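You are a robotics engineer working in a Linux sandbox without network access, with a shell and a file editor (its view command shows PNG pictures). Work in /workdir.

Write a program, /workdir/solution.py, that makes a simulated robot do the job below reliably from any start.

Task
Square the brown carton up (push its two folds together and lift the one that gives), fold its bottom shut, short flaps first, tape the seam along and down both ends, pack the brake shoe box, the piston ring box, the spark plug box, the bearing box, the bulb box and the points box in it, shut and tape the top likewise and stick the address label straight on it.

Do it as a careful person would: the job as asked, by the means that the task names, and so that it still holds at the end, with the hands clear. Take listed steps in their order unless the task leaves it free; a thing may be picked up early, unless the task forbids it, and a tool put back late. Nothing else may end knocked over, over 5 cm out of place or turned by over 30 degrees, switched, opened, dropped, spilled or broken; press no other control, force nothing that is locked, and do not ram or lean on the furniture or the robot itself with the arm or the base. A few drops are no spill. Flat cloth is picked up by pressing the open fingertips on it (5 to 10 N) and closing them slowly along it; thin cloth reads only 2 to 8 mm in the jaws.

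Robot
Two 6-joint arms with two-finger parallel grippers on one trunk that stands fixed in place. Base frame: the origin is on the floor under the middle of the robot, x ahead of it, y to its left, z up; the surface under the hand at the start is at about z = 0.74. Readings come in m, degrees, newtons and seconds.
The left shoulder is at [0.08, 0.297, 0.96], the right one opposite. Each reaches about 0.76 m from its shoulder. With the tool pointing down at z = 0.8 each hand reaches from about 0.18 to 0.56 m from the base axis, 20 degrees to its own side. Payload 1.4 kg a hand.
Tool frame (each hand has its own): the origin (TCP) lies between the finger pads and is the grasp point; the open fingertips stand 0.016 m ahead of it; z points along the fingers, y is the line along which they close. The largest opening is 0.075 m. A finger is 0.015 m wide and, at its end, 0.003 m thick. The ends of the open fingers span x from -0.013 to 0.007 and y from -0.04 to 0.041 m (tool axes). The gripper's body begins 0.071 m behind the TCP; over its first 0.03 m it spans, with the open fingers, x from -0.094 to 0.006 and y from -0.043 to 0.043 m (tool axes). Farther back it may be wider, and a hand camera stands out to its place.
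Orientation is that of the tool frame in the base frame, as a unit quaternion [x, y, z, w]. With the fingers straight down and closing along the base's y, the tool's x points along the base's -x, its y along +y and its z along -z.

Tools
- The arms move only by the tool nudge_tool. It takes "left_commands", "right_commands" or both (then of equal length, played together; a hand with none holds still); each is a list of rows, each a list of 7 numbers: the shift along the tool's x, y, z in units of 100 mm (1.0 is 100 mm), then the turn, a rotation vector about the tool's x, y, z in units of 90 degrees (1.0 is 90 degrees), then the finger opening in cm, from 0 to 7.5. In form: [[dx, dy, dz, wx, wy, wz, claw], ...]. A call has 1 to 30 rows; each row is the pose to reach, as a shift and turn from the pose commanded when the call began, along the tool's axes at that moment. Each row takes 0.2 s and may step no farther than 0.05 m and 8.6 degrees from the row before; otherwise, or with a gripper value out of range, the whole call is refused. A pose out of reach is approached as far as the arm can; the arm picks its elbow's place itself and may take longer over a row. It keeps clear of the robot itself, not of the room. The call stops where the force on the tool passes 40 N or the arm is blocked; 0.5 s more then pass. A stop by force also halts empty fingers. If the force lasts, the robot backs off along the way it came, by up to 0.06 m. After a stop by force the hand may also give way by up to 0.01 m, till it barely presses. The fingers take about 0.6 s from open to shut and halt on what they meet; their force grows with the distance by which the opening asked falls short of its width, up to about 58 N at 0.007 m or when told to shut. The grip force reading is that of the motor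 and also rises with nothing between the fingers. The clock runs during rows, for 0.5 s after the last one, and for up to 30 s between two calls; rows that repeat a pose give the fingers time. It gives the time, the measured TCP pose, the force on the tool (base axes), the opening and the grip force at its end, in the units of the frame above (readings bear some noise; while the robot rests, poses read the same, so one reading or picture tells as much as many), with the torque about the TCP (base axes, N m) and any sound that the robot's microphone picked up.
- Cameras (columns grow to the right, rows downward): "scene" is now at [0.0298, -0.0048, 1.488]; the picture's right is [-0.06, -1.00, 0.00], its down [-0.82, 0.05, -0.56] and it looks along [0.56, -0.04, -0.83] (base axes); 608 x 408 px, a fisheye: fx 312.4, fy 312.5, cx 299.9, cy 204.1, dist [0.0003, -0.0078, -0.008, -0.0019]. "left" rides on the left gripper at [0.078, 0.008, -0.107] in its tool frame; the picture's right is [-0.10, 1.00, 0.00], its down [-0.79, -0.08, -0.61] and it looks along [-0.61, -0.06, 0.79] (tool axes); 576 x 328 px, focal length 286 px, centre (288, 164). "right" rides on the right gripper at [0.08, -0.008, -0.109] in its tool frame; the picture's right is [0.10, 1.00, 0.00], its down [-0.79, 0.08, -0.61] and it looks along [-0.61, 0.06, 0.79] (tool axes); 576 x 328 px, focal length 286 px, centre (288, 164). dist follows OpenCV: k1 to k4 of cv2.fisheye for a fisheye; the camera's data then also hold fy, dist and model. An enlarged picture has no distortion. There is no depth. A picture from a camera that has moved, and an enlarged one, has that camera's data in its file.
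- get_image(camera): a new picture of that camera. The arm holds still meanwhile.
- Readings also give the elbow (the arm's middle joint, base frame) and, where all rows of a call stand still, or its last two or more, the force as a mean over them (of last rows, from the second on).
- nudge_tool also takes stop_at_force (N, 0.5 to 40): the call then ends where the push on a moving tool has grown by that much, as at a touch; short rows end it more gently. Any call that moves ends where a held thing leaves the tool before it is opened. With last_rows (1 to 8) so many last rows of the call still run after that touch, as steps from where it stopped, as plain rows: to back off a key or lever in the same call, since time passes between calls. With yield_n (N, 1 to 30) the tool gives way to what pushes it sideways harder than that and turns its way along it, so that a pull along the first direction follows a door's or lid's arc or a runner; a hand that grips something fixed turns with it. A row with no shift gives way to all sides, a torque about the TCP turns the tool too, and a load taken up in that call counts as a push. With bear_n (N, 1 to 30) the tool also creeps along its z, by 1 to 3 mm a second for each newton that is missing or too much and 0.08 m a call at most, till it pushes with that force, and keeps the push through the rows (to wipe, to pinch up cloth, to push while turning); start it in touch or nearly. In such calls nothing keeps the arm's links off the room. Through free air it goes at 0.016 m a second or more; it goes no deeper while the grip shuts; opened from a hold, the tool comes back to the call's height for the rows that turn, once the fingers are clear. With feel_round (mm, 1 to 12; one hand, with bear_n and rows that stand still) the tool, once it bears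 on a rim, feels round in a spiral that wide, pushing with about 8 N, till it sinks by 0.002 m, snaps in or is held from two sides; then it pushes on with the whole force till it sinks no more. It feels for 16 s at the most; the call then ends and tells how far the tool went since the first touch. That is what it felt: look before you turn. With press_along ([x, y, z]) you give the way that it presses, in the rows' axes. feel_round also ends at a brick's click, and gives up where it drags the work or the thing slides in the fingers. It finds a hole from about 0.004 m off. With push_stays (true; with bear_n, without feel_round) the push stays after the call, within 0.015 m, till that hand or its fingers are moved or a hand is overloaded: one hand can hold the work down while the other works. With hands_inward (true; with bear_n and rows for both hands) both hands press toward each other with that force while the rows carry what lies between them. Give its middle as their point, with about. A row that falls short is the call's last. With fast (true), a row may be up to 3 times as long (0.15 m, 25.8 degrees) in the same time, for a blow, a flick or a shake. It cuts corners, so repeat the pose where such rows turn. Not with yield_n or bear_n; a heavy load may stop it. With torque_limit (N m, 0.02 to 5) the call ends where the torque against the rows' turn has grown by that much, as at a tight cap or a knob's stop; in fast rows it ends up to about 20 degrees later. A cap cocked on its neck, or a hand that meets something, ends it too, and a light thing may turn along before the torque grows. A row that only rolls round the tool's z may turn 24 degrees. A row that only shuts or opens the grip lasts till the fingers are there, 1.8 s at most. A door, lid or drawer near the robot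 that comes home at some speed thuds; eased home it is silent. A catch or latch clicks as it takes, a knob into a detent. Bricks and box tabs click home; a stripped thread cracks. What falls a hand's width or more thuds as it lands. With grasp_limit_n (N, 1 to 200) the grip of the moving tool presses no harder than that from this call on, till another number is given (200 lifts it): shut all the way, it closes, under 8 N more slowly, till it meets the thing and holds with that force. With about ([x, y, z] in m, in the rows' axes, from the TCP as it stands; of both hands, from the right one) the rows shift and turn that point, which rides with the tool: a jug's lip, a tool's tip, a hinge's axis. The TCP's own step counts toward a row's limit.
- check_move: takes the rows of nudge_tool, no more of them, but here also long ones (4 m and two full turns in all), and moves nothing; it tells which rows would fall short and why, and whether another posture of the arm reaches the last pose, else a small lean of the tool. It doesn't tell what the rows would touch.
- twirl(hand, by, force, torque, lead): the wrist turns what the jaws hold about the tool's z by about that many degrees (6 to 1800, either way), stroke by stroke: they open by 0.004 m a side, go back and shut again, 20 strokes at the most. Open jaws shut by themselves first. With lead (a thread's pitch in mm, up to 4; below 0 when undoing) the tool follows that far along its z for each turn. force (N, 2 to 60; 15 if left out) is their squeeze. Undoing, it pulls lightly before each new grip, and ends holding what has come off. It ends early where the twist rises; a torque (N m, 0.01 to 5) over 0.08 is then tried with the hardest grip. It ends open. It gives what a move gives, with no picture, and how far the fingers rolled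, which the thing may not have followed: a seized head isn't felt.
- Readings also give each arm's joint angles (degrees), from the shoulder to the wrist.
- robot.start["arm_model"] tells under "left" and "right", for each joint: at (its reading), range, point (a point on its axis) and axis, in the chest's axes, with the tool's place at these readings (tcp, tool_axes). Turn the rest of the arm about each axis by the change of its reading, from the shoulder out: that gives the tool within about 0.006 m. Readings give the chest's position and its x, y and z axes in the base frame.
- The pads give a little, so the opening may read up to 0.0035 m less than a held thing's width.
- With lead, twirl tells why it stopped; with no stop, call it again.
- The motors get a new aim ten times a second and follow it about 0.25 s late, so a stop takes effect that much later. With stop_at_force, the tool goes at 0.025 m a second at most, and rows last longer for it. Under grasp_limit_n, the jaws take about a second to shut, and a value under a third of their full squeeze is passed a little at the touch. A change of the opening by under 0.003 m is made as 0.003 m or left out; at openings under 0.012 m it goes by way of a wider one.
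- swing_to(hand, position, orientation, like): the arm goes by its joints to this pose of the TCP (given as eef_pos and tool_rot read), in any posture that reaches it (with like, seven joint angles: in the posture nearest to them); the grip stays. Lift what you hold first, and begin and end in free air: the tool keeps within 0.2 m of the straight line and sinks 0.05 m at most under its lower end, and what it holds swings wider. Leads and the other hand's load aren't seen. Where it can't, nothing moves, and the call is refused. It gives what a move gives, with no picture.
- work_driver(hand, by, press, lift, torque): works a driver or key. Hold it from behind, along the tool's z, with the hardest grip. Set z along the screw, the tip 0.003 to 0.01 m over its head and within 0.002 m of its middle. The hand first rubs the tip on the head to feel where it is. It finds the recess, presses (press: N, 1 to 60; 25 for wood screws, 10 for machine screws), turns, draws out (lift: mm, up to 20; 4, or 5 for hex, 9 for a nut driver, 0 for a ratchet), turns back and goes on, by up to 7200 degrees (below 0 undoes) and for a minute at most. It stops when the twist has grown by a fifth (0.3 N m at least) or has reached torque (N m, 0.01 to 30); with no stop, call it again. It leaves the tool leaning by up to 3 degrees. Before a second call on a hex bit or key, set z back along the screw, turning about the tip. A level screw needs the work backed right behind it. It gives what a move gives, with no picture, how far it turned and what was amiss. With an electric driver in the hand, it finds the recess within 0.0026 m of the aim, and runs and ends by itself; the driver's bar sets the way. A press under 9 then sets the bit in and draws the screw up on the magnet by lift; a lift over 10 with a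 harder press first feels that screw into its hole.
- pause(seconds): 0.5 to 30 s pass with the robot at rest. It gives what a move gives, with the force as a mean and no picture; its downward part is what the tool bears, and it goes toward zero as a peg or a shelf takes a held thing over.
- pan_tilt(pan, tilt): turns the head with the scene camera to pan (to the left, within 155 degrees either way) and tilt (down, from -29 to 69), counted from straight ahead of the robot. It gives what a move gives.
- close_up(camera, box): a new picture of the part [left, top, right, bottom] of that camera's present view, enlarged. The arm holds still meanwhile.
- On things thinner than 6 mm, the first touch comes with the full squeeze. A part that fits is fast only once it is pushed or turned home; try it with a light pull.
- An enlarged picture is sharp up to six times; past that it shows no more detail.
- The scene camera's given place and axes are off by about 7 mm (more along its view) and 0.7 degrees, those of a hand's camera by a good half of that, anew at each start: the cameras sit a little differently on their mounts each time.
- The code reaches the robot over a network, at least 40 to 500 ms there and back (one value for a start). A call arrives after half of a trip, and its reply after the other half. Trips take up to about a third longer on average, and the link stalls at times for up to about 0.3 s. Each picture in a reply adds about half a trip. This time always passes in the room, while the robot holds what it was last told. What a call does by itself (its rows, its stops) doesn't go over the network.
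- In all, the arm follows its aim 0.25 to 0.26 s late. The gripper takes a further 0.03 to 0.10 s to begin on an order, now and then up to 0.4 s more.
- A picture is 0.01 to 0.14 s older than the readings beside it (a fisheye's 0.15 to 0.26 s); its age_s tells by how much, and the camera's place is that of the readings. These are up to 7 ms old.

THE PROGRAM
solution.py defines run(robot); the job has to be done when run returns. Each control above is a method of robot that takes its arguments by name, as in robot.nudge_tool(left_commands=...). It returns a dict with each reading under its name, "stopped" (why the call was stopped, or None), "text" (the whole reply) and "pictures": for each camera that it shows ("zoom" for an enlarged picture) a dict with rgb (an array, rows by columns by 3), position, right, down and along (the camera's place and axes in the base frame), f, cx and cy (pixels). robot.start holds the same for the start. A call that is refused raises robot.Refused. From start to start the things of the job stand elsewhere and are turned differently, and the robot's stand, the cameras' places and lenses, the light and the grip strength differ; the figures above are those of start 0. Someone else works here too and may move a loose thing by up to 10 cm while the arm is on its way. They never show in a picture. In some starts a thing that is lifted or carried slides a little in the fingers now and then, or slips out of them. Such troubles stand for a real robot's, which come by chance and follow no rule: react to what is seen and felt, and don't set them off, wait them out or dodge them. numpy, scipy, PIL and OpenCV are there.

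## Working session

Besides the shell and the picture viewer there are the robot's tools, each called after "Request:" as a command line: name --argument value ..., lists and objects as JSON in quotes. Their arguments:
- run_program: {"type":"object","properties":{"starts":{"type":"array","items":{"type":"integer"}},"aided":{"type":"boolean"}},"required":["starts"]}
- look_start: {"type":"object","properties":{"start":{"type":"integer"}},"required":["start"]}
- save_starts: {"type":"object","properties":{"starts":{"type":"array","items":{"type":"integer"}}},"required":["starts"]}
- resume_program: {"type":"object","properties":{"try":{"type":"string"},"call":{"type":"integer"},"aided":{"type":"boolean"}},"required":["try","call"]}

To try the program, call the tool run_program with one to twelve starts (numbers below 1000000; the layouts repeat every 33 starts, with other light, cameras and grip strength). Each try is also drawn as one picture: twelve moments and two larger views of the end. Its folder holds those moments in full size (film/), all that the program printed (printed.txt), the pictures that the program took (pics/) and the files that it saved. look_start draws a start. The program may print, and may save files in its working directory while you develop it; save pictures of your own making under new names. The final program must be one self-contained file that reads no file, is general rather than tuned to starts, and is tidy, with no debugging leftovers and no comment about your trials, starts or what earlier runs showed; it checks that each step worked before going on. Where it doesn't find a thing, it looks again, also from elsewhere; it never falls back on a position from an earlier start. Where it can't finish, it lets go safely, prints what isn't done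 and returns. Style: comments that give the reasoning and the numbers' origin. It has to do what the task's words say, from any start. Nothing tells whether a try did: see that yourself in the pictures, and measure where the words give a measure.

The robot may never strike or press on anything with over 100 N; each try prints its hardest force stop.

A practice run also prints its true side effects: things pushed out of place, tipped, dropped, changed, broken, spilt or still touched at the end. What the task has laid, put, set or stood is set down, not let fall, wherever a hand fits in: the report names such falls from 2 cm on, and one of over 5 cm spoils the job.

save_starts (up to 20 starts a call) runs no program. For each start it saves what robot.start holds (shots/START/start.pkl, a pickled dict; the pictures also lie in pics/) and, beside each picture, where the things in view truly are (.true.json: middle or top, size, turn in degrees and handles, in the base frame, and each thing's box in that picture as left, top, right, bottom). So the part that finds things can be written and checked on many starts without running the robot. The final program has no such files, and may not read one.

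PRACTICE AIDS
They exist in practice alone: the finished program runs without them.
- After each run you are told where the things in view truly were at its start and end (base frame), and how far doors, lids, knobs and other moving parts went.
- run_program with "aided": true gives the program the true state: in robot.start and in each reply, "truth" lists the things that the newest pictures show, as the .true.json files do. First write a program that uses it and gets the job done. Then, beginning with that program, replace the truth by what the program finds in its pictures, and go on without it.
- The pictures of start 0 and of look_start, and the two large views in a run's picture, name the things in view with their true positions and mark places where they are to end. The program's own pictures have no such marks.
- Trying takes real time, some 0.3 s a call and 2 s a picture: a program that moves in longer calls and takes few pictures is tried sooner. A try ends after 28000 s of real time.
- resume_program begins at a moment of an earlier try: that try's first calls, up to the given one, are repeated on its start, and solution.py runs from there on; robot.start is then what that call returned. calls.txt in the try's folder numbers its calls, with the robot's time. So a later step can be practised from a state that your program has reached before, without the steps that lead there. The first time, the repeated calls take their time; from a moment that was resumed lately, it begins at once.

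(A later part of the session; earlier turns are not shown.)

Request:
run_program --starts '[74,75,77,78,79,80,81,82,83,84,85,86]' --aided true

```text
start 74: the program ran to its end; ended at 1852 s after 847 calls; force stops 0; side effects: none; picture: runs/128_start74/film.png
truly, at the start (base frame, m): brown carton middle [0.445, 0.079, 0.742], turned -88.0 degrees; brake shoe box middle [0.523, 0.505, 0.758], turned -1.0 degrees; brown carton inside top [0.4, 0.078, 0.818], turned -88.0 degrees; piston ring box middle [0.51, 0.293, 0.749], turned 1.0 degrees; spark plug box middle [0.622, 0.344, 0.753], turned 174.0 degrees; bearing box middle [0.477, 0.373, 0.751], turned -106.0 degrees; bulb box middle [0.373, 0.276, 0.759], turned -134.0 degrees; points box middle [0.264, 0.286, 0.752], turned -51.0 degrees; address label middle [0.454, -0.392, 0.815], turned -81.0 degrees; brown carton back bottom flap middle [0.362, -0.074, 0.751], turned to 0.0 degrees (shut 90.0, open 0.0); brown carton front bottom flap middle [0.356, 0.076, 0.742], turned to 0.0 degrees (shut 90.0, open 0.0); brown carton back wall middle [0.451, -0.07, 0.751], turned to 178.0 degrees (shut 90.0, open 0.0); brown carton left bottom flap middle [0.359, 0.111, 0.748], turned to 0.0 degrees (shut 90.0, open 0.0); brown carton left wall middle [0.444, 0.115, 0.748], turned to 2.0 degrees (shut 90.0, open 0.0); red tape gun middle [0.418, -0.249, 0.769], turned 1.0 degrees; brown carton back top flap middle [0.54, -0.067, 0.751], turned to 0.0 degrees (shut 90.0, open 0.0)
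truly, at the end (base frame, m): brown carton middle [0.37, 0.062, 0.792], turned 61.0 degrees; brake shoe box middle [0.458, 0.048, 0.764], turned 151.0 degrees; brown carton inside top [0.437, 0.025, 0.748], turned 61.0 degrees; piston ring box middle [0.466, 0.015, 0.814], turned 152.0 degrees; spark plug box middle [0.494, 0.092, 0.76], turned -40.0 degrees; bearing box middle [0.469, 0.012, 0.794], turned 63.0 degrees; bulb box middle [0.449, -0.005, 0.765], turned -30.0 degrees; points box middle [0.431, -0.052, 0.759], turned 156.0 degrees; address label middle [0.455, 0.011, 0.845], turned -26.0 degrees; label feeder middle [0.48, -0.388, 0.777], turned -81.0 degrees; red tape gun middle [0.419, -0.245, 0.769], turned 3.0 degrees; brown carton left top flap middle [0.401, -0.036, 0.839], turned to 90.7 degrees (shut 90.0, open 0.0); brown carton left wall middle [0.384, -0.071, 0.792], turned to 87.6 degrees (shut 90.0, open 0.0); brown carton back top flap middle [0.474, 0.011, 0.843], turned to 90.2 degrees (shut 90.0, open 0.0); carton leaflet middle [0.705, -0.061, 0.873], turned -91.0 degrees; brown carton back wall middle [0.507, -0.007, 0.792], turned to 92.4 degrees (shut 90.0, open 0.0)
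truly, parts that move: brown carton back bottom flap turns from 90 (shut) to 0 (open) degrees: 0 at the start, -3.6 to 90.4 on the way, 90 at the end; brown carton front bottom flap turns from 90 (shut) to 0 (open) degrees: 0 at the start, -1 to 90.4 on the way, 90 at the end; brown carton back wall turns from 90 (shut) to 0 (open) degrees: 178 at the start, 45 to 178 on the way, 92.4 at the end; brown carton left bottom flap turns from 90 (shut) to 0 (open) degrees: 0 at the start, 0 to 151.8 on the way, 89.7 at the end; brown carton left wall turns from 90 (shut) to 0 (open) degrees: 2 at the start, 2 to 135 on the way, 87.6 at the end; brown carton back top flap turns from 90 (shut) to 0 (open) degrees: 0 at the start, 0 to 90.4 on the way, 90.2 at the end; brown carton left top flap turns from 90 (shut) to 0 (open) degrees: 0 at the start, 0 to 152.3 on the way, 90.7 at the end; brown carton front top flap turns from 90 (shut) to 0 (open) degrees: 0 at the start, -0.5 to 90.3 on the way, 90.2 at the end
Done.
calls 847 t 1851.3 real 1658

start 75: the program ran to its end; ended at 1887 s after 848 calls; force stops 0; side effects: none; picture: runs/128_start75/film.png
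truly, at the start (base frame, m): brown carton middle [0.432, 0.143, 0.742], turned -69.0 degrees; brake shoe box middle [0.591, 0.46, 0.758], turned -88.0 degrees; brown carton inside top [0.391, 0.127, 0.818], turned -69.0 degrees; piston ring box middle [0.586, 0.282, 0.749], turned 24.0 degrees; spark plug box middle [0.509, 0.541, 0.753], turned 89.0 degrees; bearing box middle [0.485, 0.364, 0.751], turned 3.0 degrees; bulb box middle [0.354, 0.503, 0.759], turned -145.0 degrees; points box middle [0.419, 0.347, 0.752], turned -82.0 degrees; address label middle [0.604, -0.384, 0.815], turned -83.0 degrees; brown carton back bottom flap middle [0.403, -0.029, 0.751], turned to 0.0 degrees (shut 90.0, open 0.0); brown carton front bottom flap middle [0.349, 0.111, 0.742], turned to 0.0 degrees (shut 90.0, open 0.0); brown carton left bottom flap middle [0.34, 0.145, 0.748], turned to 0.0 degrees (shut 90.0, open 0.0); brown carton back wall middle [0.486, 0.003, 0.751], turned to 178.0 degrees (shut 90.0, open 0.0); brown carton left wall middle [0.42, 0.176, 0.748], turned to 2.0 degrees (shut 90.0, open 0.0); brown carton left top flap middle [0.499, 0.206, 0.748], turned to 0.0 degrees (shut 90.0, open 0.0); brown carton back top flap middle [0.569, 0.035, 0.751], turned to 0.0 degrees (shut 90.0, open 0.0)
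truly, at the end (base frame, m): brown carton middle [0.362, 0.062, 0.792], turned 59.0 degrees; brake shoe box middle [0.452, 0.046, 0.764], turned 151.0 degrees; brown carton inside top [0.428, 0.022, 0.748], turned 59.0 degrees; piston ring box middle [0.45, 0.012, 0.814], turned 151.0 degrees; spark plug box middle [0.486, 0.085, 0.76], turned 141.0 degrees; bearing box middle [0.454, 0.011, 0.794], turned 152.0 degrees; bulb box middle [0.435, -0.007, 0.765], turned -32.0 degrees; points box middle [0.413, -0.053, 0.759], turned -23.0 degrees; address label middle [0.455, 0.009, 0.845], turned -32.0 degrees; red tape gun middle [0.473, -0.234, 0.769], turned 6.0 degrees; label feeder middle [0.63, -0.381, 0.777], turned -83.0 degrees; brown carton left top flap middle [0.391, -0.037, 0.838], turned to 91.2 degrees (shut 90.0, open 0.0); brown carton back top flap middle [0.464, 0.008, 0.843], turned to 90.2 degrees (shut 90.0, open 0.0); brown carton left wall middle [0.373, -0.071, 0.792], turned to 87.4 degrees (shut 90.0, open 0.0)
truly, parts that move: brown carton back bottom flap turns from 90 (shut) to 0 (open) degrees: 0 at the start, -3.8 to 90.4 on the way, 90 at the end; brown carton front bottom flap turns from 90 (shut) to 0 (open) degrees: 0 at the start, -4.5 to 90.4 on the way, 90 at the end; brown carton left bottom flap turns from 90 (shut) to 0 (open) degrees: 0 at the start, 0 to 151.3 on the way, 89.7 at the end; brown carton back wall turns from 90 (shut) to 0 (open) degrees: 178 at the start, 45 to 178 on the way, 92.6 at the end; brown carton left wall turns from 90 (shut) to 0 (open) degrees: 2 at the start, 2 to 135 on the way, 87.4 at the end; brown carton left top flap turns from 90 (shut) to 0 (open) degrees: 0 at the start, 0 to 152.5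 on the way, 91.2 at the end; brown carton back top flap turns from 90 (shut) to 0 (open) degrees: 0 at the start, 0 to 90.4 on the way, 90.2 at the end; brown carton front top flap turns from 90 (shut) to 0 (open) degrees: 0 at the start, -0.1 to 90.4 on the way, 90.2 at the end
Done.
calls 848 t 1886.5 real 1699

start 77: the program ran to its end; ended at 1622 s after 803 calls; force stops 0; side effects: none; picture: runs/128_start77/film.png
truly, at the start (base frame, m): brown carton middle [0.478, 0.055, 0.742], turned -90.0 degrees; brake shoe box middle [0.62, 0.401, 0.758], turned -93.0 degrees; brown carton inside top [0.433, 0.055, 0.818], turned -90.0 degrees; piston ring box middle [0.654, 0.241, 0.749], turned -121.0 degrees; spark plug box middle [0.365, 0.434, 0.753], turned 88.0 degrees; bearing box middle [0.521, 0.319, 0.751], turned -44.0 degrees; bulb box middle [0.48, 0.427, 0.759], turned -176.0 degrees; points box middle [0.334, 0.266, 0.752], turned -171.0 degrees; address label middle [0.593, -0.425, 0.815], turned -90.0 degrees; brown carton back bottom flap middle [0.389, -0.095, 0.751], turned to 0.0 degrees (shut 90.0, open 0.0); brown carton front bottom flap middle [0.389, 0.055, 0.742], turned to 0.0 degrees (shut 90.0, open 0.0); brown carton left bottom flap middle [0.393, 0.09, 0.748], turned to 0.0 degrees (shut 90.0, open 0.0); steel plate middle [0.443, 0.64, 0.753], turned -80.0 degrees; brown carton back wall middle [0.478, -0.095, 0.751], turned to 178.0 degrees (shut 90.0, open 0.0); brown carton left wall middle [0.478, 0.09, 0.748], turned to 2.0 degrees (shut 90.0, open 0.0); plate rest middle [0.518, 0.64, 0.746], turned -90.0 degrees
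truly, at the end (base frame, m): brown carton middle [0.387, 0.091, 0.792], turned 33.0 degrees; brake shoe box middle [0.46, 0.036, 0.764], turned 124.0 degrees; spark plug box middle [0.509, 0.057, 0.76], turned 110.0 degrees; bulb box middle [0.425, -0.004, 0.765], turned -59.0 degrees; points box middle [0.381, -0.04, 0.759], turned -56.0 degrees; address label middle [0.442, 0.004, 0.845], turned -57.0 degrees; red tape gun middle [0.511, -0.298, 0.769], turned 5.0 degrees; label feeder middle [0.619, -0.425, 0.777], turned -90.0 degrees; brown carton back top flap middle [0.455, -0.002, 0.843], turned to 90.2 degrees (shut 90.0, open 0.0); brown carton left top flap middle [0.368, -0.01, 0.839], turned to 90.9 degrees (shut 90.0, open 0.0); brown carton back wall middle [0.476, -0.034, 0.792], turned to 92.6 degrees (shut 90.0, open 0.0)
truly, parts that move: brown carton back bottom flap turns from 90 (shut) to 0 (open) degrees: 0 at the start, -2.8 to 90.4 on the way, 90 at the end; brown carton front bottom flap turns from 90 (shut) to 0 (open) degrees: 0 at the start, -3.3 to 90.4 on the way, 90 at the end; brown carton left bottom flap turns from 90 (shut) to 0 (open) degrees: 0 at the start, 0 to 156.5 on the way, 89.7 at the end; brown carton back wall turns from 90 (shut) to 0 (open) degrees: 178 at the start, 45 to 178 on the way, 92.6 at the end; brown carton left wall turns from 90 (shut) to 0 (open) degrees: 2 at the start, 2 to 135 on the way, 87.4 at the end; brown carton back top flap turns from 90 (shut) to 0 (open) degrees: 0 at the start, 0 to 90.4 on the way, 90.2 at the end; brown carton left top flap turns from 90 (shut) to 0 (open) degrees: 0 at the start, 0 to 152.4 on the way, 90.9 at the end; brown carton front top flap turns from 90 (shut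) to 0 (open) degrees: 0 at the start, -0.4 to 90.3 on the way, 90.2 at the end
Done.
calls 803 t 1621.6 real 1466

start 78: the program ran to its end; ended at 1780 s after 899 calls; force stops 0; side effects: none; picture: runs/128_start78/film.png
truly, at the start (base frame, m): brake shoe box middle [0.701, 0.342, 0.758], turned -92.0 degrees; brown carton inside top [0.457, 0.102, 0.818], turned -110.0 degrees; piston ring box middle [0.329, 0.297, 0.749], turned 8.0 degrees; spark plug box middle [0.437, 0.347, 0.753], turned -145.0 degrees; bearing box middle [0.548, 0.272, 0.751], turned -22.0 degrees; bulb box middle [0.441, 0.262, 0.759], turned -177.0 degrees; points box middle [0.664, 0.02, 0.752], turned -126.0 degrees; address label middle [0.586, -0.444, 0.815], turned -97.0 degrees; brown carton back bottom flap middle [0.365, -0.024, 0.751], turned to 0.0 degrees (shut 90.0, open 0.0); brown carton right bottom flap middle [0.356, -0.058, 0.744], turned to -0.0 degrees (shut 90.0, open 0.0); brown carton left bottom flap middle [0.431, 0.149, 0.748], turned to 0.0 degrees (shut 90.0, open 0.0); brown carton back wall middle [0.448, -0.054, 0.751], turned to 178.0 degrees (shut 90.0, open 0.0); brown carton front bottom flap middle [0.416, 0.117, 0.742], turned to 0.0 degrees (shut 90.0, open 0.0); brown carton left wall middle [0.511, 0.12, 0.748], turned to 2.0 degrees (shut 90.0, open 0.0); brown carton back top flap middle [0.532, -0.085, 0.751], turned to 0.0 degrees (shut 90.0, open 0.0); red tape gun middle [0.499, -0.273, 0.769], turned 6.0 degrees
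truly, at the end (base frame, m): brown carton middle [0.38, 0.083, 0.792], turned 37.0 degrees; brake shoe box middle [0.459, 0.031, 0.764], turned -53.0 degrees; brown carton inside top [0.425, 0.022, 0.748], turned 37.0 degrees; piston ring box middle [0.445, 0.0, 0.814], turned 129.0 degrees; spark plug box middle [0.503, 0.057, 0.76], turned -60.0 degrees; bearing box middle [0.448, -0.001, 0.794], turned -141.0 degrees; bulb box middle [0.428, -0.012, 0.765], turned -56.0 degrees; address label middle [0.438, 0.002, 0.845], turned -54.0 degrees; red tape gun middle [0.497, -0.273, 0.769], turned 6.0 degrees; label feeder middle [0.612, -0.447, 0.777], turned -97.0 degrees; brown carton back top flap middle [0.453, -0.006, 0.843], turned to 90.2 degrees (shut 90.0, open 0.0); brown carton left top flap middle [0.368, -0.02, 0.839], turned to 90.8 degrees (shut 90.0, open 0.0); brown carton back wall middle [0.476, -0.037, 0.792], turned to 92.3 degrees (shut 90.0, open 0.0)
truly, parts that move: brown carton back bottom flap turns from 90 (shut) to 0 (open) degrees: 0 at the start, -1.7 to 90.4 on the way, 90 at the end; brown carton right bottom flap turns from 90 (shut) to 0 (open) degrees: -0 at the start, -0 to 148.8 on the way, 89.7 at the end; brown carton left bottom flap turns from 90 (shut) to 0 (open) degrees: 0 at the start, 0 to 158.4 on the way, 89.7 at the end; brown carton back wall turns from 90 (shut) to 0 (open) degrees: 178 at the start, 45 to 178 on the way, 92.3 at the end; brown carton front bottom flap turns from 90 (shut) to 0 (open) degrees: 0 at the start, -0.7 to 90.4 on the way, 90 at the end; brown carton left wall turns from 90 (shut) to 0 (open) degrees: 2 at the start, 2 to 135 on the way, 87.7 at the end; brown carton back top flap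 turns from 90 (shut) to 0 (open) degrees: 0 at the start, 0 to 90.4 on the way, 90.2 at the end; brown carton front top flap turns from 90 (shut) to 0 (open) degrees: 0 at the start, -0.3 to 90.3 on the way, 90.2 at the end
the points box is not in the hand; trying again
Done.
calls 899 t 1779.8 real 1586

start 79: the program ran to its end; ended at 1529 s after 830 calls; force stops 0; side effects: points box was let fall 2 cm into its place; picture: runs/128_start79/film.png
truly, at the start (base frame, m): brown carton middle [0.376, -0.017, 0.742], turned -75.0 degrees; brake shoe box middle [0.443, 0.394, 0.758], turned -107.0 degrees; brown carton inside top [0.333, -0.029, 0.818], turned -75.0 degrees; piston ring box middle [0.562, 0.238, 0.749], turned -1.0 degrees; spark plug box middle [0.692, 0.299, 0.753], turned 95.0 degrees; bearing box middle [0.317, 0.161, 0.751], turned 114.0 degrees; bulb box middle [0.452, 0.258, 0.759], turned 130.0 degrees; points box middle [0.543, 0.126, 0.752], turned 26.0 degrees; address label middle [0.526, -0.499, 0.815], turned -74.0 degrees; brown carton front bottom flap middle [0.29, -0.04, 0.742], turned to 0.0 degrees (shut 90.0, open 0.0); brown carton left bottom flap middle [0.285, -0.005, 0.748], turned to 0.0 degrees (shut 90.0, open 0.0); brown carton back bottom flap middle [0.33, -0.185, 0.751], turned to 0.0 degrees (shut 90.0, open 0.0); brown carton left top flap middle [0.449, 0.039, 0.748], turned to 0.0 degrees (shut 90.0, open 0.0); brown carton left wall middle [0.367, 0.017, 0.748], turned to 2.0 degrees (shut 90.0, open 0.0); brown carton back wall middle [0.415, -0.162, 0.751], turned to 178.0 degrees (shut 90.0, open 0.0); brown carton front top flap middle [0.462, 0.006, 0.742], turned to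 0.0 degrees (shut 90.0, open 0.0)
truly, at the end (base frame, m): brown carton middle [0.511, 0.021, 0.792], turned -98.0 degrees; brake shoe box middle [0.421, 0.001, 0.764], turned 173.0 degrees; brown carton inside top [0.435, 0.032, 0.748], turned -98.0 degrees; piston ring box middle [0.404, 0.033, 0.814], turned -98.0 degrees; spark plug box middle [0.405, -0.047, 0.76], turned 164.0 degrees; bearing box middle [0.404, 0.033, 0.794], turned 174.0 degrees; bulb box middle [0.413, 0.053, 0.765], turned 175.0 degrees; points box middle [0.416, 0.113, 0.759], turned 0.0 degrees; address label middle [0.451, 0.029, 0.845], turned -3.0 degrees; red tape gun middle [0.472, -0.347, 0.769], turned 1.0 degrees; brown carton right top flap middle [0.423, -0.044, 0.839], turned to 90.0 degrees (shut 90.0, open 0.0); label feeder middle [0.551, -0.492, 0.777], turned -74.0 degrees; brown carton right wall middle [0.419, -0.082, 0.792], turned to 87.4 degrees (shut 90.0, open 0.0); brown carton left top flap middle [0.447, 0.102, 0.839], turned to 90.6 degrees (shut 90.0, open 0.0); steel plate middle [0.543, 0.59, 0.753], turned -60.0 degrees; plate rest middle [0.468, 0.59, 0.746], turned -90.0 degrees
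truly, parts that move: brown carton front bottom flap turns from 90 (shut) to 0 (open) degrees: 0 at the start, -1.9 to 90.3 on the way, 90 at the end; brown carton left bottom flap turns from 90 (shut) to 0 (open) degrees: 0 at the start, 0 to 153.5 on the way, 89.7 at the end; brown carton back bottom flap turns from 90 (shut) to 0 (open) degrees: 0 at the start, -1.6 to 90.3 on the way, 90 at the end; brown carton left top flap turns from 90 (shut) to 0 (open) degrees: 0 at the start, 0 to 152.5 on the way, 90.6 at the end; brown carton left wall turns from 90 (shut) to 0 (open) degrees: 2 at the start, 2 to 135 on the way, 87.4 at the end; brown carton back wall turns from 90 (shut) to 0 (open) degrees: 178 at the start, 45 to 178 on the way, 92.6 at the end; brown carton front top flap turns from 90 (shut) to 0 (open) degrees: 0 at the start, 0 to 90.3 on the way, 90.3 at the end; brown carton back top flap turns from 90 (shut) to 0 (open) degrees: 0 at the start, 0 to 90.3 on the way, 90.2 at the end
Done.
calls 830 t 1528.5 real 1469

start 80: the program ran to its end; ended at 1592 s after 875 calls; force stops 0; side effects: none; picture: runs/128_start80/film.png
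truly, at the start (base frame, m): brown carton middle [0.383, 0.077, 0.742], turned -77.0 degrees; brake shoe box middle [0.527, 0.4, 0.758], turned 1.0 degrees; brown carton inside top [0.339, 0.067, 0.818], turned -77.0 degrees; piston ring box middle [0.52, 0.306, 0.749], turned 87.0 degrees; spark plug box middle [0.401, 0.445, 0.753], turned -42.0 degrees; bearing box middle [0.609, 0.11, 0.751], turned 81.0 degrees; bulb box middle [0.339, 0.272, 0.759], turned 37.0 degrees; points box middle [0.701, 0.329, 0.752], turned -59.0 degrees; address label middle [0.456, -0.399, 0.815], turned -85.0 degrees; brown carton back bottom flap middle [0.33, -0.089, 0.751], turned to 0.0 degrees (shut 90.0, open 0.0); brown carton front bottom flap middle [0.296, 0.057, 0.742], turned to 0.0 degrees (shut 90.0, open 0.0); brown carton left bottom flap middle [0.292, 0.092, 0.748], turned to 0.0 degrees (shut 90.0, open 0.0); brown carton back wall middle [0.416, -0.069, 0.751], turned to 178.0 degrees (shut 90.0, open 0.0); brown carton left wall middle [0.375, 0.111, 0.748], turned to 2.0 degrees (shut 90.0, open 0.0); brown carton back top flap middle [0.503, -0.049, 0.751], turned to 0.0 degrees (shut 90.0, open 0.0); brown carton left top flap middle [0.458, 0.13, 0.748], turned to 0.0 degrees (shut 90.0, open 0.0)
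truly, at the end (base frame, m): brown carton middle [0.371, 0.073, 0.792], turned 52.0 degrees; brake shoe box middle [0.458, 0.043, 0.764], turned 143.0 degrees; brown carton inside top [0.432, 0.026, 0.748], turned 52.0 degrees; piston ring box middle [0.454, 0.009, 0.814], turned 143.0 degrees; spark plug box middle [0.499, 0.075, 0.76], turned 132.0 degrees; bulb box middle [0.438, -0.006, 0.765], turned 139.0 degrees; points box middle [0.408, -0.055, 0.759], turned 146.0 degrees; address label middle [0.45, 0.012, 0.845], turned -37.0 degrees; label feeder middle [0.482, -0.397, 0.777], turned -85.0 degrees; red tape gun middle [0.488, -0.223, 0.769], turned 7.0 degrees; brown carton left top flap middle [0.387, -0.029, 0.839], turned to 90.8 degrees (shut 90.0, open 0.0); brown carton back top flap middle [0.466, 0.007, 0.843], turned to 90.2 degrees (shut 90.0, open 0.0); brown carton left wall middle [0.365, -0.06, 0.792], turned to 87.4 degrees (shut 90.0, open 0.0); brown carton back wall middle [0.497, -0.016, 0.792], turned to 92.6 degrees (shut 90.0, open 0.0)
truly, parts that move: brown carton back bottom flap turns from 90 (shut) to 0 (open) degrees: 0 at the start, -5 to 90.4 on the way, 90 at the end; brown carton front bottom flap turns from 90 (shut) to 0 (open) degrees: 0 at the start, -7.1 to 90.4 on the way, 90 at the end; brown carton left bottom flap turns from 90 (shut) to 0 (open) degrees: 0 at the start, 0 to 153.7 on the way, 89.7 at the end; brown carton back wall turns from 90 (shut) to 0 (open) degrees: 178 at the start, 45 to 178 on the way, 92.6 at the end; brown carton left wall turns from 90 (shut) to 0 (open) degrees: 2 at the start, 2 to 135 on the way, 87.4 at the end; brown carton back top flap turns from 90 (shut) to 0 (open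) degrees: 0 at the start, 0 to 90.4 on the way, 90.2 at the end; brown carton left top flap turns from 90 (shut) to 0 (open) degrees: 0 at the start, 0 to 152.5 on the way, 90.8 at the end; brown carton front top flap turns from 90 (shut) to 0 (open) degrees: 0 at the start, -0.7 to 90.4 on the way, 90.2 at the end
the hand can't get at the label; trying again
the hand can't get at the label; trying again
the hand can't get at the label; trying again
the hand can't get at the label; trying again
Done.
calls 875 t 1592.0 real 1508

start 81: the program ran to its end; ended at 1595 s after 867 calls; force stops 0; side effects: none; picture: runs/128_start81/film.png
truly, at the start (base frame, m): brown carton middle [0.426, 0.153, 0.742], turned -75.0 degrees; brake shoe box middle [0.557, 0.459, 0.758], turned 180.0 degrees; brown carton inside top [0.383, 0.142, 0.818], turned -75.0 degrees; piston ring box middle [0.523, 0.353, 0.749], turned 65.0 degrees; spark plug box middle [0.441, 0.538, 0.753], turned 25.0 degrees; bearing box middle [0.311, 0.493, 0.751], turned 51.0 degrees; bulb box middle [0.247, 0.301, 0.759], turned -62.0 degrees; points box middle [0.427, 0.383, 0.752], turned -93.0 degrees; address label middle [0.563, -0.333, 0.815], turned -107.0 degrees; brown carton back bottom flap middle [0.38, -0.015, 0.751], turned to 0.0 degrees (shut 90.0, open 0.0); brown carton front bottom flap middle [0.34, 0.13, 0.742], turned to 0.0 degrees (shut 90.0, open 0.0); brown carton left bottom flap middle [0.335, 0.165, 0.748], turned to 0.0 degrees (shut 90.0, open 0.0); brown carton back wall middle [0.465, 0.009, 0.751], turned to 178.0 degrees (shut 90.0, open 0.0); brown carton left wall middle [0.417, 0.187, 0.748], turned to 2.0 degrees (shut 90.0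, open 0.0); red tape gun middle [0.438, -0.179, 0.769], turned 0.0 degrees; brown carton back top flap middle [0.551, 0.032, 0.751], turned to 0.0 degrees (shut 90.0, open 0.0)
truly, at the end (base frame, m): brown carton middle [0.39, 0.103, 0.792], turned 33.0 degrees; brake shoe box middle [0.462, 0.047, 0.764], turned -51.0 degrees; brown carton inside top [0.432, 0.039, 0.748], turned 33.0 degrees; piston ring box middle [0.445, 0.019, 0.814], turned 121.0 degrees; spark plug box middle [0.511, 0.069, 0.76], turned 117.0 degrees; bearing box middle [0.447, 0.017, 0.794], turned 123.0 degrees; bulb box middle [0.427, 0.005, 0.765], turned 125.0 degrees; points box middle [0.387, -0.028, 0.759], turned -56.0 degrees; address label middle [0.443, 0.012, 0.845], turned -58.0 degrees; label feeder middle [0.588, -0.34, 0.777], turned -107.0 degrees; red tape gun middle [0.434, -0.18, 0.769], turned 0.0 degrees; brown carton back top flap middle [0.453, 0.006, 0.843], turned to 90.3 degrees (shut 90.0, open 0.0); brown carton left top flap middle [0.371, -0.002, 0.839], turned to 90.5 degrees (shut 90.0, open 0.0)
truly, parts that move: brown carton back bottom flap turns from 90 (shut) to 0 (open) degrees: 0 at the start, -5.3 to 90.4 on the way, 90 at the end; brown carton front bottom flap turns from 90 (shut) to 0 (open) degrees: 0 at the start, -0.3 to 90.4 on the way, 90 at the end; brown carton left bottom flap turns from 90 (shut) to 0 (open) degrees: 0 at the start, -1 to 154.3 on the way, 89.7 at the end; brown carton back wall turns from 90 (shut) to 0 (open) degrees: 178 at the start, 45 to 178 on the way, 89.6 at the end; brown carton left wall turns from 90 (shut) to 0 (open) degrees: 2 at the start, 2 to 135 on the way, 90.4 at the end; brown carton back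 top flap turns from 90 (shut) to 0 (open) degrees: 0 at the start, -0.5 to 90.4 on the way, 90.3 at the end; brown carton left top flap turns from 90 (shut) to 0 (open) degrees: 0 at the start, 0 to 152.4 on the way, 90.5 at the end; brown carton front top flap turns from 90 (shut) to 0 (open) degrees: 0 at the start, -0.2 to 90.3 on the way, 90.2 at the end
a long flap has not given way; trying again
Done.
calls 867 t 1595.2 real 1513

start 82: the program ran to its end; ended at 1955 s after 951 calls; force stops 0; side effects: none; picture: runs/128_start82/film.png
truly, at the start (base frame, m): brown carton middle [0.478, 0.055, 0.742], turned -90.0 degrees; brake shoe box middle [0.702, 0.267, 0.758], turned -40.0 degrees; brown carton inside top [0.433, 0.055, 0.818], turned -90.0 degrees; piston ring box middle [0.66, 0.136, 0.749], turned -119.0 degrees; spark plug box middle [0.548, 0.355, 0.753], turned -97.0 degrees; bearing box middle [0.644, 0.369, 0.751], turned 108.0 degrees; bulb box middle [0.497, 0.206, 0.759], turned -33.0 degrees; points box middle [0.497, 0.454, 0.752], turned -10.0 degrees; address label middle [0.593, -0.425, 0.815], turned -90.0 degrees; brown carton back bottom flap middle [0.389, -0.095, 0.751], turned to 0.0 degrees (shut 90.0, open 0.0); brown carton back wall middle [0.478, -0.095, 0.751], turned to 178.0 degrees (shut 90.0, open 0.0); brown carton front bottom flap middle [0.389, 0.055, 0.742], turned to 0.0 degrees (shut 90.0, open 0.0); steel plate middle [0.443, 0.64, 0.753], turned -80.0 degrees; brown carton left bottom flap middle [0.393, 0.09, 0.748], turned to 0.0 degrees (shut 90.0, open 0.0); brown carton left wall middle [0.478, 0.09, 0.748], turned to 2.0 degrees (shut 90.0, open 0.0); brown carton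 back top flap middle [0.567, -0.095, 0.751], turned to 0.0 degrees (shut 90.0, open 0.0)
truly, at the end (base frame, m): brown carton middle [0.388, 0.09, 0.792], turned 33.0 degrees; piston ring box middle [0.451, 0.002, 0.814], turned 34.0 degrees; bulb box middle [0.428, -0.004, 0.765], turned 122.0 degrees; points box middle [0.386, -0.044, 0.759], turned 129.0 degrees; address label middle [0.442, 0.008, 0.845], turned -57.0 degrees; red tape gun middle [0.511, -0.292, 0.769], turned 10.0 degrees; label feeder middle [0.619, -0.425, 0.777], turned -90.0 degrees; brown carton back top flap middle [0.456, -0.003, 0.843], turned to 90.2 degrees (shut 90.0, open 0.0); brown carton left top flap middle [0.37, -0.012, 0.839], turned to 90.9 degrees (shut 90.0, open 0.0); brown carton back wall middle [0.477, -0.035, 0.792], turned to 92.6 degrees (shut 90.0, open 0.0)
truly, parts that move: brown carton back bottom flap turns from 90 (shut) to 0 (open) degrees: 0 at the start, -1.4 to 90.3 on the way, 90 at the end; brown carton back wall turns from 90 (shut) to 0 (open) degrees: 178 at the start, 45 to 178 on the way, 92.6 at the end; brown carton front bottom flap turns from 90 (shut) to 0 (open) degrees: 0 at the start, -2.4 to 90.4 on the way, 90 at the end; brown carton left bottom flap turns from 90 (shut) to 0 (open) degrees: 0 at the start, 0 to 155.4 on the way, 89.7 at the end; brown carton left wall turns from 90 (shut) to 0 (open) degrees: 2 at the start, 2 to 135 on the way, 87.4 at the end; brown carton back top flap turns from 90 (shut) to 0 (open) degrees: 0 at the start, -0.5 to 90.3 on the way, 90.2 at the end; brown carton left top flap turns from 90 (shut) to 0 (open) degrees: 0 at the start, 0 to 152.4 on the way, 90.9 at the end; brown carton front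 top flap turns from 90 (shut) to 0 (open) degrees: 0 at the start, -0.2 to 90.3 on the way, 90.2 at the end
a pose was out of reach; trying again
Done.
calls 951 t 1954.1 real 1767

start 83: the program ran to its end; ended at 4152 s after 1959 calls; force stops 0; side effects: pk gun on the floor; picture: runs/128_start83/film.png
truly, at the start (base frame, m): brake shoe box middle [0.647, 0.413, 0.758], turned 80.0 degrees; brown carton inside top [0.483, 0.105, 0.818], turned -90.0 degrees; piston ring box middle [0.58, 0.277, 0.749], turned -112.0 degrees; spark plug box middle [0.748, 0.395, 0.753], turned 109.0 degrees; bearing box middle [0.477, 0.321, 0.751], turned 9.0 degrees; bulb box middle [0.397, 0.301, 0.759], turned -64.0 degrees; points box middle [0.398, 0.459, 0.752], turned -26.0 degrees; address label middle [0.643, -0.375, 0.815], turned -90.0 degrees; brown carton back bottom flap middle [0.439, -0.045, 0.751], turned to 0.0 degrees (shut 90.0, open 0.0); brown carton right bottom flap middle [0.443, -0.08, 0.744], turned to -0.0 degrees (shut 90.0, open 0.0); brown carton front bottom flap middle [0.439, 0.105, 0.742], turned to 0.0 degrees (shut 90.0, open 0.0); brown carton left bottom flap middle [0.443, 0.14, 0.748], turned to 0.0 degrees (shut 90.0, open 0.0); brown carton back wall middle [0.528, -0.045, 0.751], turned to 178.0 degrees (shut 90.0, open 0.0); brown carton left wall middle [0.528, 0.14, 0.748], turned to 2.0 degrees (shut 90.0, open 0.0); brown carton left top flap middle [0.613, 0.14, 0.748], turned to 0.0 degrees (shut 90.0, open 0.0); brown carton back top flap middle [0.617, -0.045, 0.751], turned to 0.0 degrees (shut 90.0, open 0.0)
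truly, at the end (base frame, m): brown carton middle [0.488, -0.067, 0.792], turned -156.0 degrees; brake shoe box middle [0.39, -0.044, 0.766], turned -57.0 degrees; brown carton inside top [0.457, 0.004, 0.749], turned -156.0 degrees; piston ring box middle [0.46, 0.527, 0.749], turned -61.0 degrees; spark plug box middle [0.79, 0.435, 0.753], turned 104.0 degrees; bearing box middle [0.419, 0.383, 0.751], turned 92.0 degrees; bulb box middle [0.454, 0.018, 0.763], turned -61.0 degrees; points box middle [0.512, 0.063, 0.76], turned -58.0 degrees; address label middle [0.643, -0.375, 0.815], turned -90.0 degrees; brown carton front top flap middle [0.489, -0.068, 0.881], turned to 0.5 degrees (shut 90.0, open 0.0); brown carton right top flap middle [0.352, -0.045, 0.878], turned to -0.0 degrees (shut 90.0, open 0.0); label feeder middle [0.669, -0.375, 0.777], turned -90.0 degrees; brown carton back top flap middle [0.421, 0.069, 0.883], turned to 0.7 degrees (shut 90.0, open 0.0); brown carton left top flap middle [0.557, 0.046, 0.878], turned to -0.0 degrees (shut 90.0, open 0.0)
truly, parts that move: brown carton back bottom flap turns from 90 (shut) to 0 (open) degrees: 0 at the start, -2 to 90.3 on the way, 89.3 at the end; brown carton right bottom flap turns from 90 (shut) to 0 (open) degrees: -0 at the start, -0 to 151.2 on the way, 89.7 at the end; brown carton front bottom flap turns from 90 (shut) to 0 (open) degrees: 0 at the start, -1.4 to 90.4 on the way, 89.4 at the end; brown carton left bottom flap turns from 90 (shut) to 0 (open) degrees: 0 at the start, 0 to 155.9 on the way, 89.7 at the end; brown carton back wall turns from 90 (shut) to 0 (open) degrees: 178 at the start, 45 to 178 on the way, 92.6 at the end; brown carton left wall turns from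 90 (shut) to 0 (open) degrees: 2 at the start, 2 to 135 on the way, 87.4 at the end; brown carton left top flap turns from 90 (shut) to 0 (open) degrees: 0 at the start, 0 to 0 on the way, -0 at the end; brown carton back top flap turns from 90 (shut) to 0 (open) degrees: 0 at the start, 0 to 1.5 on the way, 0.7 at the end
the spark plug box has moved; trying again
the spark plug box can't be got at; trying again
the spark plug box can't be got at; trying again
the spark plug box can't be got at; trying again
the spark plug box can't be got at; trying again
the spark plug box can't be got at; trying again
the spark plug box can't be got at; trying again
the spark plug box can't be got at; trying again
the spark plug box can't be got at; trying again
the spark plug box can't be got at; trying again
the spark plug box can't be got at; trying again
the spark plug box can't be got at; trying again
the spark plug box can't be got at; trying again
the spark plug box can't be got at; trying again
the spark plug box can't be got at; trying again
the spark plug box can't be got at; trying again
the spark plug box can't be got at; trying again
the spark plug box can't be got at; trying again
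the spark plug box can't be got at; trying again
the spark plug box can't be got at; trying again
the spark plug box can't be got at; trying again
the spark plug box can't be got at; trying again
the spark plug box can't be got at; trying again
the spark plug box can't be got at; trying again
Stopped: the spark plug box can't be got at. Not done: packing the boxes, folding the short top flaps, folding the long top flaps, taping the top, sticking on the label, putting the tape gun back
calls 1959 t 4152.1 real 3635

start 84: the program ran to its end; ended at 1494 s after 781 calls; force stops 0; side effects: none; picture: runs/128_start84/film.png
truly, at the start (base frame, m): brown carton middle [0.378, 0.005, 0.742], turned -90.0 degrees; brake shoe box middle [0.608, 0.226, 0.758], turned 41.0 degrees; brown carton inside top [0.333, 0.005, 0.818], turned -90.0 degrees; piston ring box middle [0.499, 0.166, 0.749], turned -126.0 degrees; spark plug box middle [0.327, 0.182, 0.753], turned -88.0 degrees; bearing box middle [0.391, 0.372, 0.751], turned 23.0 degrees; bulb box middle [0.38, 0.288, 0.759], turned 16.0 degrees; points box middle [0.259, 0.257, 0.752], turned -100.0 degrees; address label middle [0.493, -0.475, 0.815], turned -90.0 degrees; brown carton front bottom flap middle [0.289, 0.005, 0.742], turned to 0.0 degrees (shut 90.0, open 0.0); brown carton back bottom flap middle [0.289, -0.145, 0.751], turned to 0.0 degrees (shut 90.0, open 0.0); brown carton left bottom flap middle [0.293, 0.04, 0.748], turned to 0.0 degrees (shut 90.0, open 0.0); brown carton back wall middle [0.378, -0.145, 0.751], turned to 178.0 degrees (shut 90.0, open 0.0); brown carton left wall middle [0.378, 0.04, 0.748], turned to 2.0 degrees (shut 90.0, open 0.0);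 brown carton front top flap middle [0.467, 0.005, 0.742], turned to 0.0 degrees (shut 90.0, open 0.0); brown carton back top flap middle [0.467, -0.145, 0.751], turned to 0.0 degrees (shut 90.0, open 0.0)
truly, at the end (base frame, m): brown carton middle [0.383, 0.086, 0.792], turned 38.0 degrees; brake shoe box middle [0.458, 0.046, 0.765], turned 126.0 degrees; brown carton inside top [0.43, 0.026, 0.748], turned 38.0 degrees; piston ring box middle [0.451, 0.0, 0.814], turned -50.0 degrees; spark plug box middle [0.508, 0.063, 0.76], turned 114.0 degrees; bearing box middle [0.451, -0.001, 0.794], turned -140.0 degrees; bulb box middle [0.43, -0.006, 0.765], turned 124.0 degrees; address label middle [0.442, 0.002, 0.845], turned -53.0 degrees; red tape gun middle [0.409, -0.347, 0.769], turned 5.0 degrees; label feeder middle [0.519, -0.475, 0.777], turned -90.0 degrees; brown carton back top flap middle [0.457, -0.002, 0.843], turned to 90.2 degrees (shut 90.0, open 0.0); brown carton left top flap middle [0.373, -0.018, 0.839], turned to 90.8 degrees (shut 90.0, open 0.0); brown carton back wall middle [0.481, -0.032, 0.792], turned to 91.6 degrees (shut 90.0, open 0.0); steel plate middle [0.493, 0.59, 0.753], turned -60.0 degrees; plate rest middle [0.418, 0.59, 0.746], turned -90.0 degrees; carton leaflet middle [0.717, -0.07, 0.873], turned -90.0 degrees
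truly, parts that move: brown carton front bottom flap turns from 90 (shut) to 0 (open) degrees: 0 at the start, -2.4 to 90.4 on the way, 90 at the end; brown carton back bottom flap turns from 90 (shut) to 0 (open) degrees: 0 at the start, -1.6 to 90.4 on the way, 90 at the end; brown carton left bottom flap turns from 90 (shut) to 0 (open) degrees: 0 at the start, 0 to 156.5 on the way, 89.7 at the end; brown carton back wall turns from 90 (shut) to 0 (open) degrees: 178 at the start, 45 to 178 on the way, 91.6 at the end; brown carton left wall turns from 90 (shut) to 0 (open) degrees: 2 at the start, 2 to 135 on the way, 88.4 at the end; brown carton front top flap turns from 90 (shut) to 0 (open) degrees: 0 at the start, -1 to 90.3 on the way, 90.2 at the end; brown carton back top flap turns from 90 (shut) to 0 (open) degrees: 0 at the start, -0.2 to 90.4 on the way, 90.2 at the end; brown carton left top flap turns from 90 (shut) to 0 (open) degrees: 0 at the start, 0 to 152.4 on the way, 90.8 at the end
Done.
calls 781 t 1494.0 real 1444

start 85: the program ran to its end; ended at 1692 s after 795 calls; force stops 0; side effects: none; picture: runs/128_start85/film.png
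truly, at the start (base frame, m): brown carton middle [0.399, 0.054, 0.742], turned -75.0 degrees; brake shoe box middle [0.324, 0.484, 0.758], turned -91.0 degrees; brown carton inside top [0.356, 0.042, 0.818], turned -75.0 degrees; piston ring box middle [0.346, 0.249, 0.749], turned -127.0 degrees; spark plug box middle [0.462, 0.333, 0.753], turned -139.0 degrees; bearing box middle [0.646, 0.318, 0.751], turned 66.0 degrees; bulb box middle [0.256, 0.397, 0.759], turned 94.0 degrees; points box middle [0.563, 0.23, 0.752], turned 142.0 degrees; brown carton front bottom flap middle [0.313, 0.03, 0.742], turned to 0.0 degrees (shut 90.0, open 0.0); brown carton left bottom flap middle [0.308, 0.065, 0.748], turned to 0.0 degrees (shut 90.0, open 0.0); brown carton back bottom flap middle [0.353, -0.114, 0.751], turned to 0.0 degrees (shut 90.0, open 0.0); brown carton left wall middle [0.389, 0.088, 0.748], turned to 2.0 degrees (shut 90.0, open 0.0); brown carton back wall middle [0.439, -0.091, 0.751], turned to 178.0 degrees (shut 90.0, open 0.0); brown carton left top flap middle [0.471, 0.11, 0.748], turned to 0.0 degrees (shut 90.0, open 0.0); brown carton front top flap middle [0.484, 0.077, 0.742], turned to 0.0 degrees (shut 90.0, open 0.0); brown carton back top flap middle [0.524, -0.067, 0.751], turned to 0.0 degrees (shut 90.0, open 0.0)
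truly, at the end (base frame, m): brown carton middle [0.378, 0.08, 0.792], turned 42.0 degrees; brake shoe box middle [0.455, 0.042, 0.764], turned -45.0 degrees; brown carton inside top [0.429, 0.023, 0.748], turned 42.0 degrees; piston ring box middle [0.447, 0.007, 0.814], turned -48.0 degrees; spark plug box middle [0.497, 0.071, 0.76], turned -55.0 degrees; bearing box middle [0.438, 0.013, 0.794], turned -135.0 degrees; bulb box middle [0.427, -0.004, 0.765], turned 134.0 degrees; points box middle [0.389, -0.047, 0.759], turned -38.0 degrees; address label middle [0.445, 0.005, 0.845], turned -47.0 degrees; red tape gun middle [0.406, -0.304, 0.769], turned 2.0 degrees; label feeder middle [0.538, -0.451, 0.777], turned -94.0 degrees; brown carton back top flap middle [0.46, -0.001, 0.843], turned to 90.2 degrees (shut 90.0, open 0.0); brown carton left top flap middle [0.376, -0.024, 0.838], turned to 91.1 degrees (shut 90.0, open 0.0); brown carton back wall middle [0.486, -0.029, 0.792], turned to 92.6 degrees (shut 90.0, open 0.0); steel plate middle [0.493, 0.64, 0.753], turned -60.0 degrees; brown carton left wall middle [0.349, -0.05, 0.792], turned to 87.4 degrees (shut 90.0, open 0.0)
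truly, parts that move: brown carton front bottom flap turns from 90 (shut) to 0 (open) degrees: 0 at the start, -0.6 to 90.5 on the way, 90 at the end; brown carton left bottom flap turns from 90 (shut) to 0 (open) degrees: 0 at the start, 0 to 159.4 on the way, 89.7 at the end; brown carton back bottom flap turns from 90 (shut) to 0 (open) degrees: 0 at the start, -3.4 to 90.4 on the way, 90 at the end; brown carton left wall turns from 90 (shut) to 0 (open) degrees: 2 at the start, 2 to 135 on the way, 87.4 at the end; brown carton back wall turns from 90 (shut) to 0 (open) degrees: 178 at the start, 45 to 178 on the way, 92.6 at the end; brown carton left top flap turns from 90 (shut) to 0 (open) degrees: 0 at the start, 0 to 152.4 on the way, 91.1 at the end; brown carton front top flap turns from 90 (shut) to 0 (open) degrees: 0 at the start, -0.2 to 90.3 on the way, 90.2 at the end; brown carton back top flap turns from 90 (shut) to 0 (open) degrees: 0 at the start, 0 to 90.4 on the way, 90.2 at the end
Done.
calls 795 t 1691.0 real 1577

start 86: the program ran to its end; ended at 1882 s after 792 calls; force stops 0; side effects: none; picture: runs/128_start86/film.png
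truly, at the start (base frame, m): brown carton middle [0.332, -0.004, 0.742], turned -88.0 degrees; brake shoe box middle [0.543, 0.345, 0.758], turned -36.0 degrees; brown carton inside top [0.288, -0.005, 0.818], turned -88.0 degrees; piston ring box middle [0.503, 0.223, 0.749], turned -134.0 degrees; spark plug box middle [0.398, 0.263, 0.753], turned -32.0 degrees; bearing box middle [0.554, 0.105, 0.751], turned 5.0 degrees; bulb box middle [0.371, 0.378, 0.759], turned 149.0 degrees; points box middle [0.252, 0.191, 0.752], turned 12.0 degrees; address label middle [0.625, -0.453, 0.815], turned -52.0 degrees; brown carton back wall middle [0.337, -0.154, 0.751], turned to 178.0 degrees (shut 90.0, open 0.0); brown carton back bottom flap middle [0.248, -0.157, 0.751], turned to 0.0 degrees (shut 90.0, open 0.0); brown carton left wall middle [0.331, 0.031, 0.748], turned to 2.0 degrees (shut 90.0, open 0.0); brown carton front bottom flap middle [0.243, -0.007, 0.742], turned to 0.0 degrees (shut 90.0, open 0.0); brown carton left bottom flap middle [0.246, 0.028, 0.748], turned to 0.0 degrees (shut 90.0, open 0.0); brown carton back top flap middle [0.426, -0.151, 0.751], turned to 0.0 degrees (shut 90.0, open 0.0); brown carton front top flap middle [0.421, -0.001, 0.742], turned to 0.0 degrees (shut 90.0, open 0.0)
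truly, at the end (base frame, m): brown carton middle [0.507, 0.036, 0.792], turned -88.0 degrees; brake shoe box middle [0.427, 0.001, 0.764], turned 4.0 degrees; brown carton inside top [0.431, 0.034, 0.748], turned -88.0 degrees; piston ring box middle [0.402, 0.029, 0.814], turned -177.0 degrees; spark plug box middle [0.415, -0.054, 0.76], turned -6.0 degrees; bearing box middle [0.401, 0.029, 0.794], turned 4.0 degrees; bulb box middle [0.405, 0.052, 0.765], turned -179.0 degrees; address label middle [0.466, 0.033, 0.845], turned 4.0 degrees; red tape gun middle [0.387, -0.384, 0.769], turned -3.0 degrees; brown carton right top flap middle [0.432, -0.043, 0.839], turned to 90.0 degrees (shut 90.0, open 0.0); brown carton left top flap middle [0.43, 0.105, 0.838], turned to 91.3 degrees (shut 90.0, open 0.0); steel plate middle [0.493, 0.59, 0.753], turned -60.0 degrees; label feeder middle [0.646, -0.437, 0.777], turned -52.0 degrees; brown carton left wall middle [0.427, 0.143, 0.792], turned to 87.7 degrees (shut 90.0, open 0.0); plate rest middle [0.418, 0.59, 0.746], turned -90.0 degrees; steel plate middle [0.343, 0.59, 0.753], turned -80.0 degrees
truly, parts that move: brown carton back wall turns from 90 (shut) to 0 (open) degrees: 178 at the start, 45 to 178 on the way, 92.3 at the end; brown carton back bottom flap turns from 90 (shut) to 0 (open) degrees: 0 at the start, -3.9 to 90.4 on the way, 90 at the end; brown carton left wall turns from 90 (shut) to 0 (open) degrees: 2 at the start, 2 to 135 on the way, 87.7 at the end; brown carton front bottom flap turns from 90 (shut) to 0 (open) degrees: 0 at the start, -0.6 to 90.4 on the way, 90 at the end; brown carton left bottom flap turns from 90 (shut) to 0 (open) degrees: 0 at the start, 0 to 153.3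 on the way, 89.7 at the end; brown carton back top flap turns from 90 (shut) to 0 (open) degrees: 0 at the start, 0 to 90.4 on the way, 90.2 at the end; brown carton front top flap turns from 90 (shut) to 0 (open) degrees: 0 at the start, -0.1 to 90.4 on the way, 90.3 at the end; brown carton left top flap turns from 90 (shut) to 0 (open) degrees: 0 at the start, 0 to 152.4 on the way, 91.3 at the end
Done.
calls 792 t 1881.3 real 1669
```

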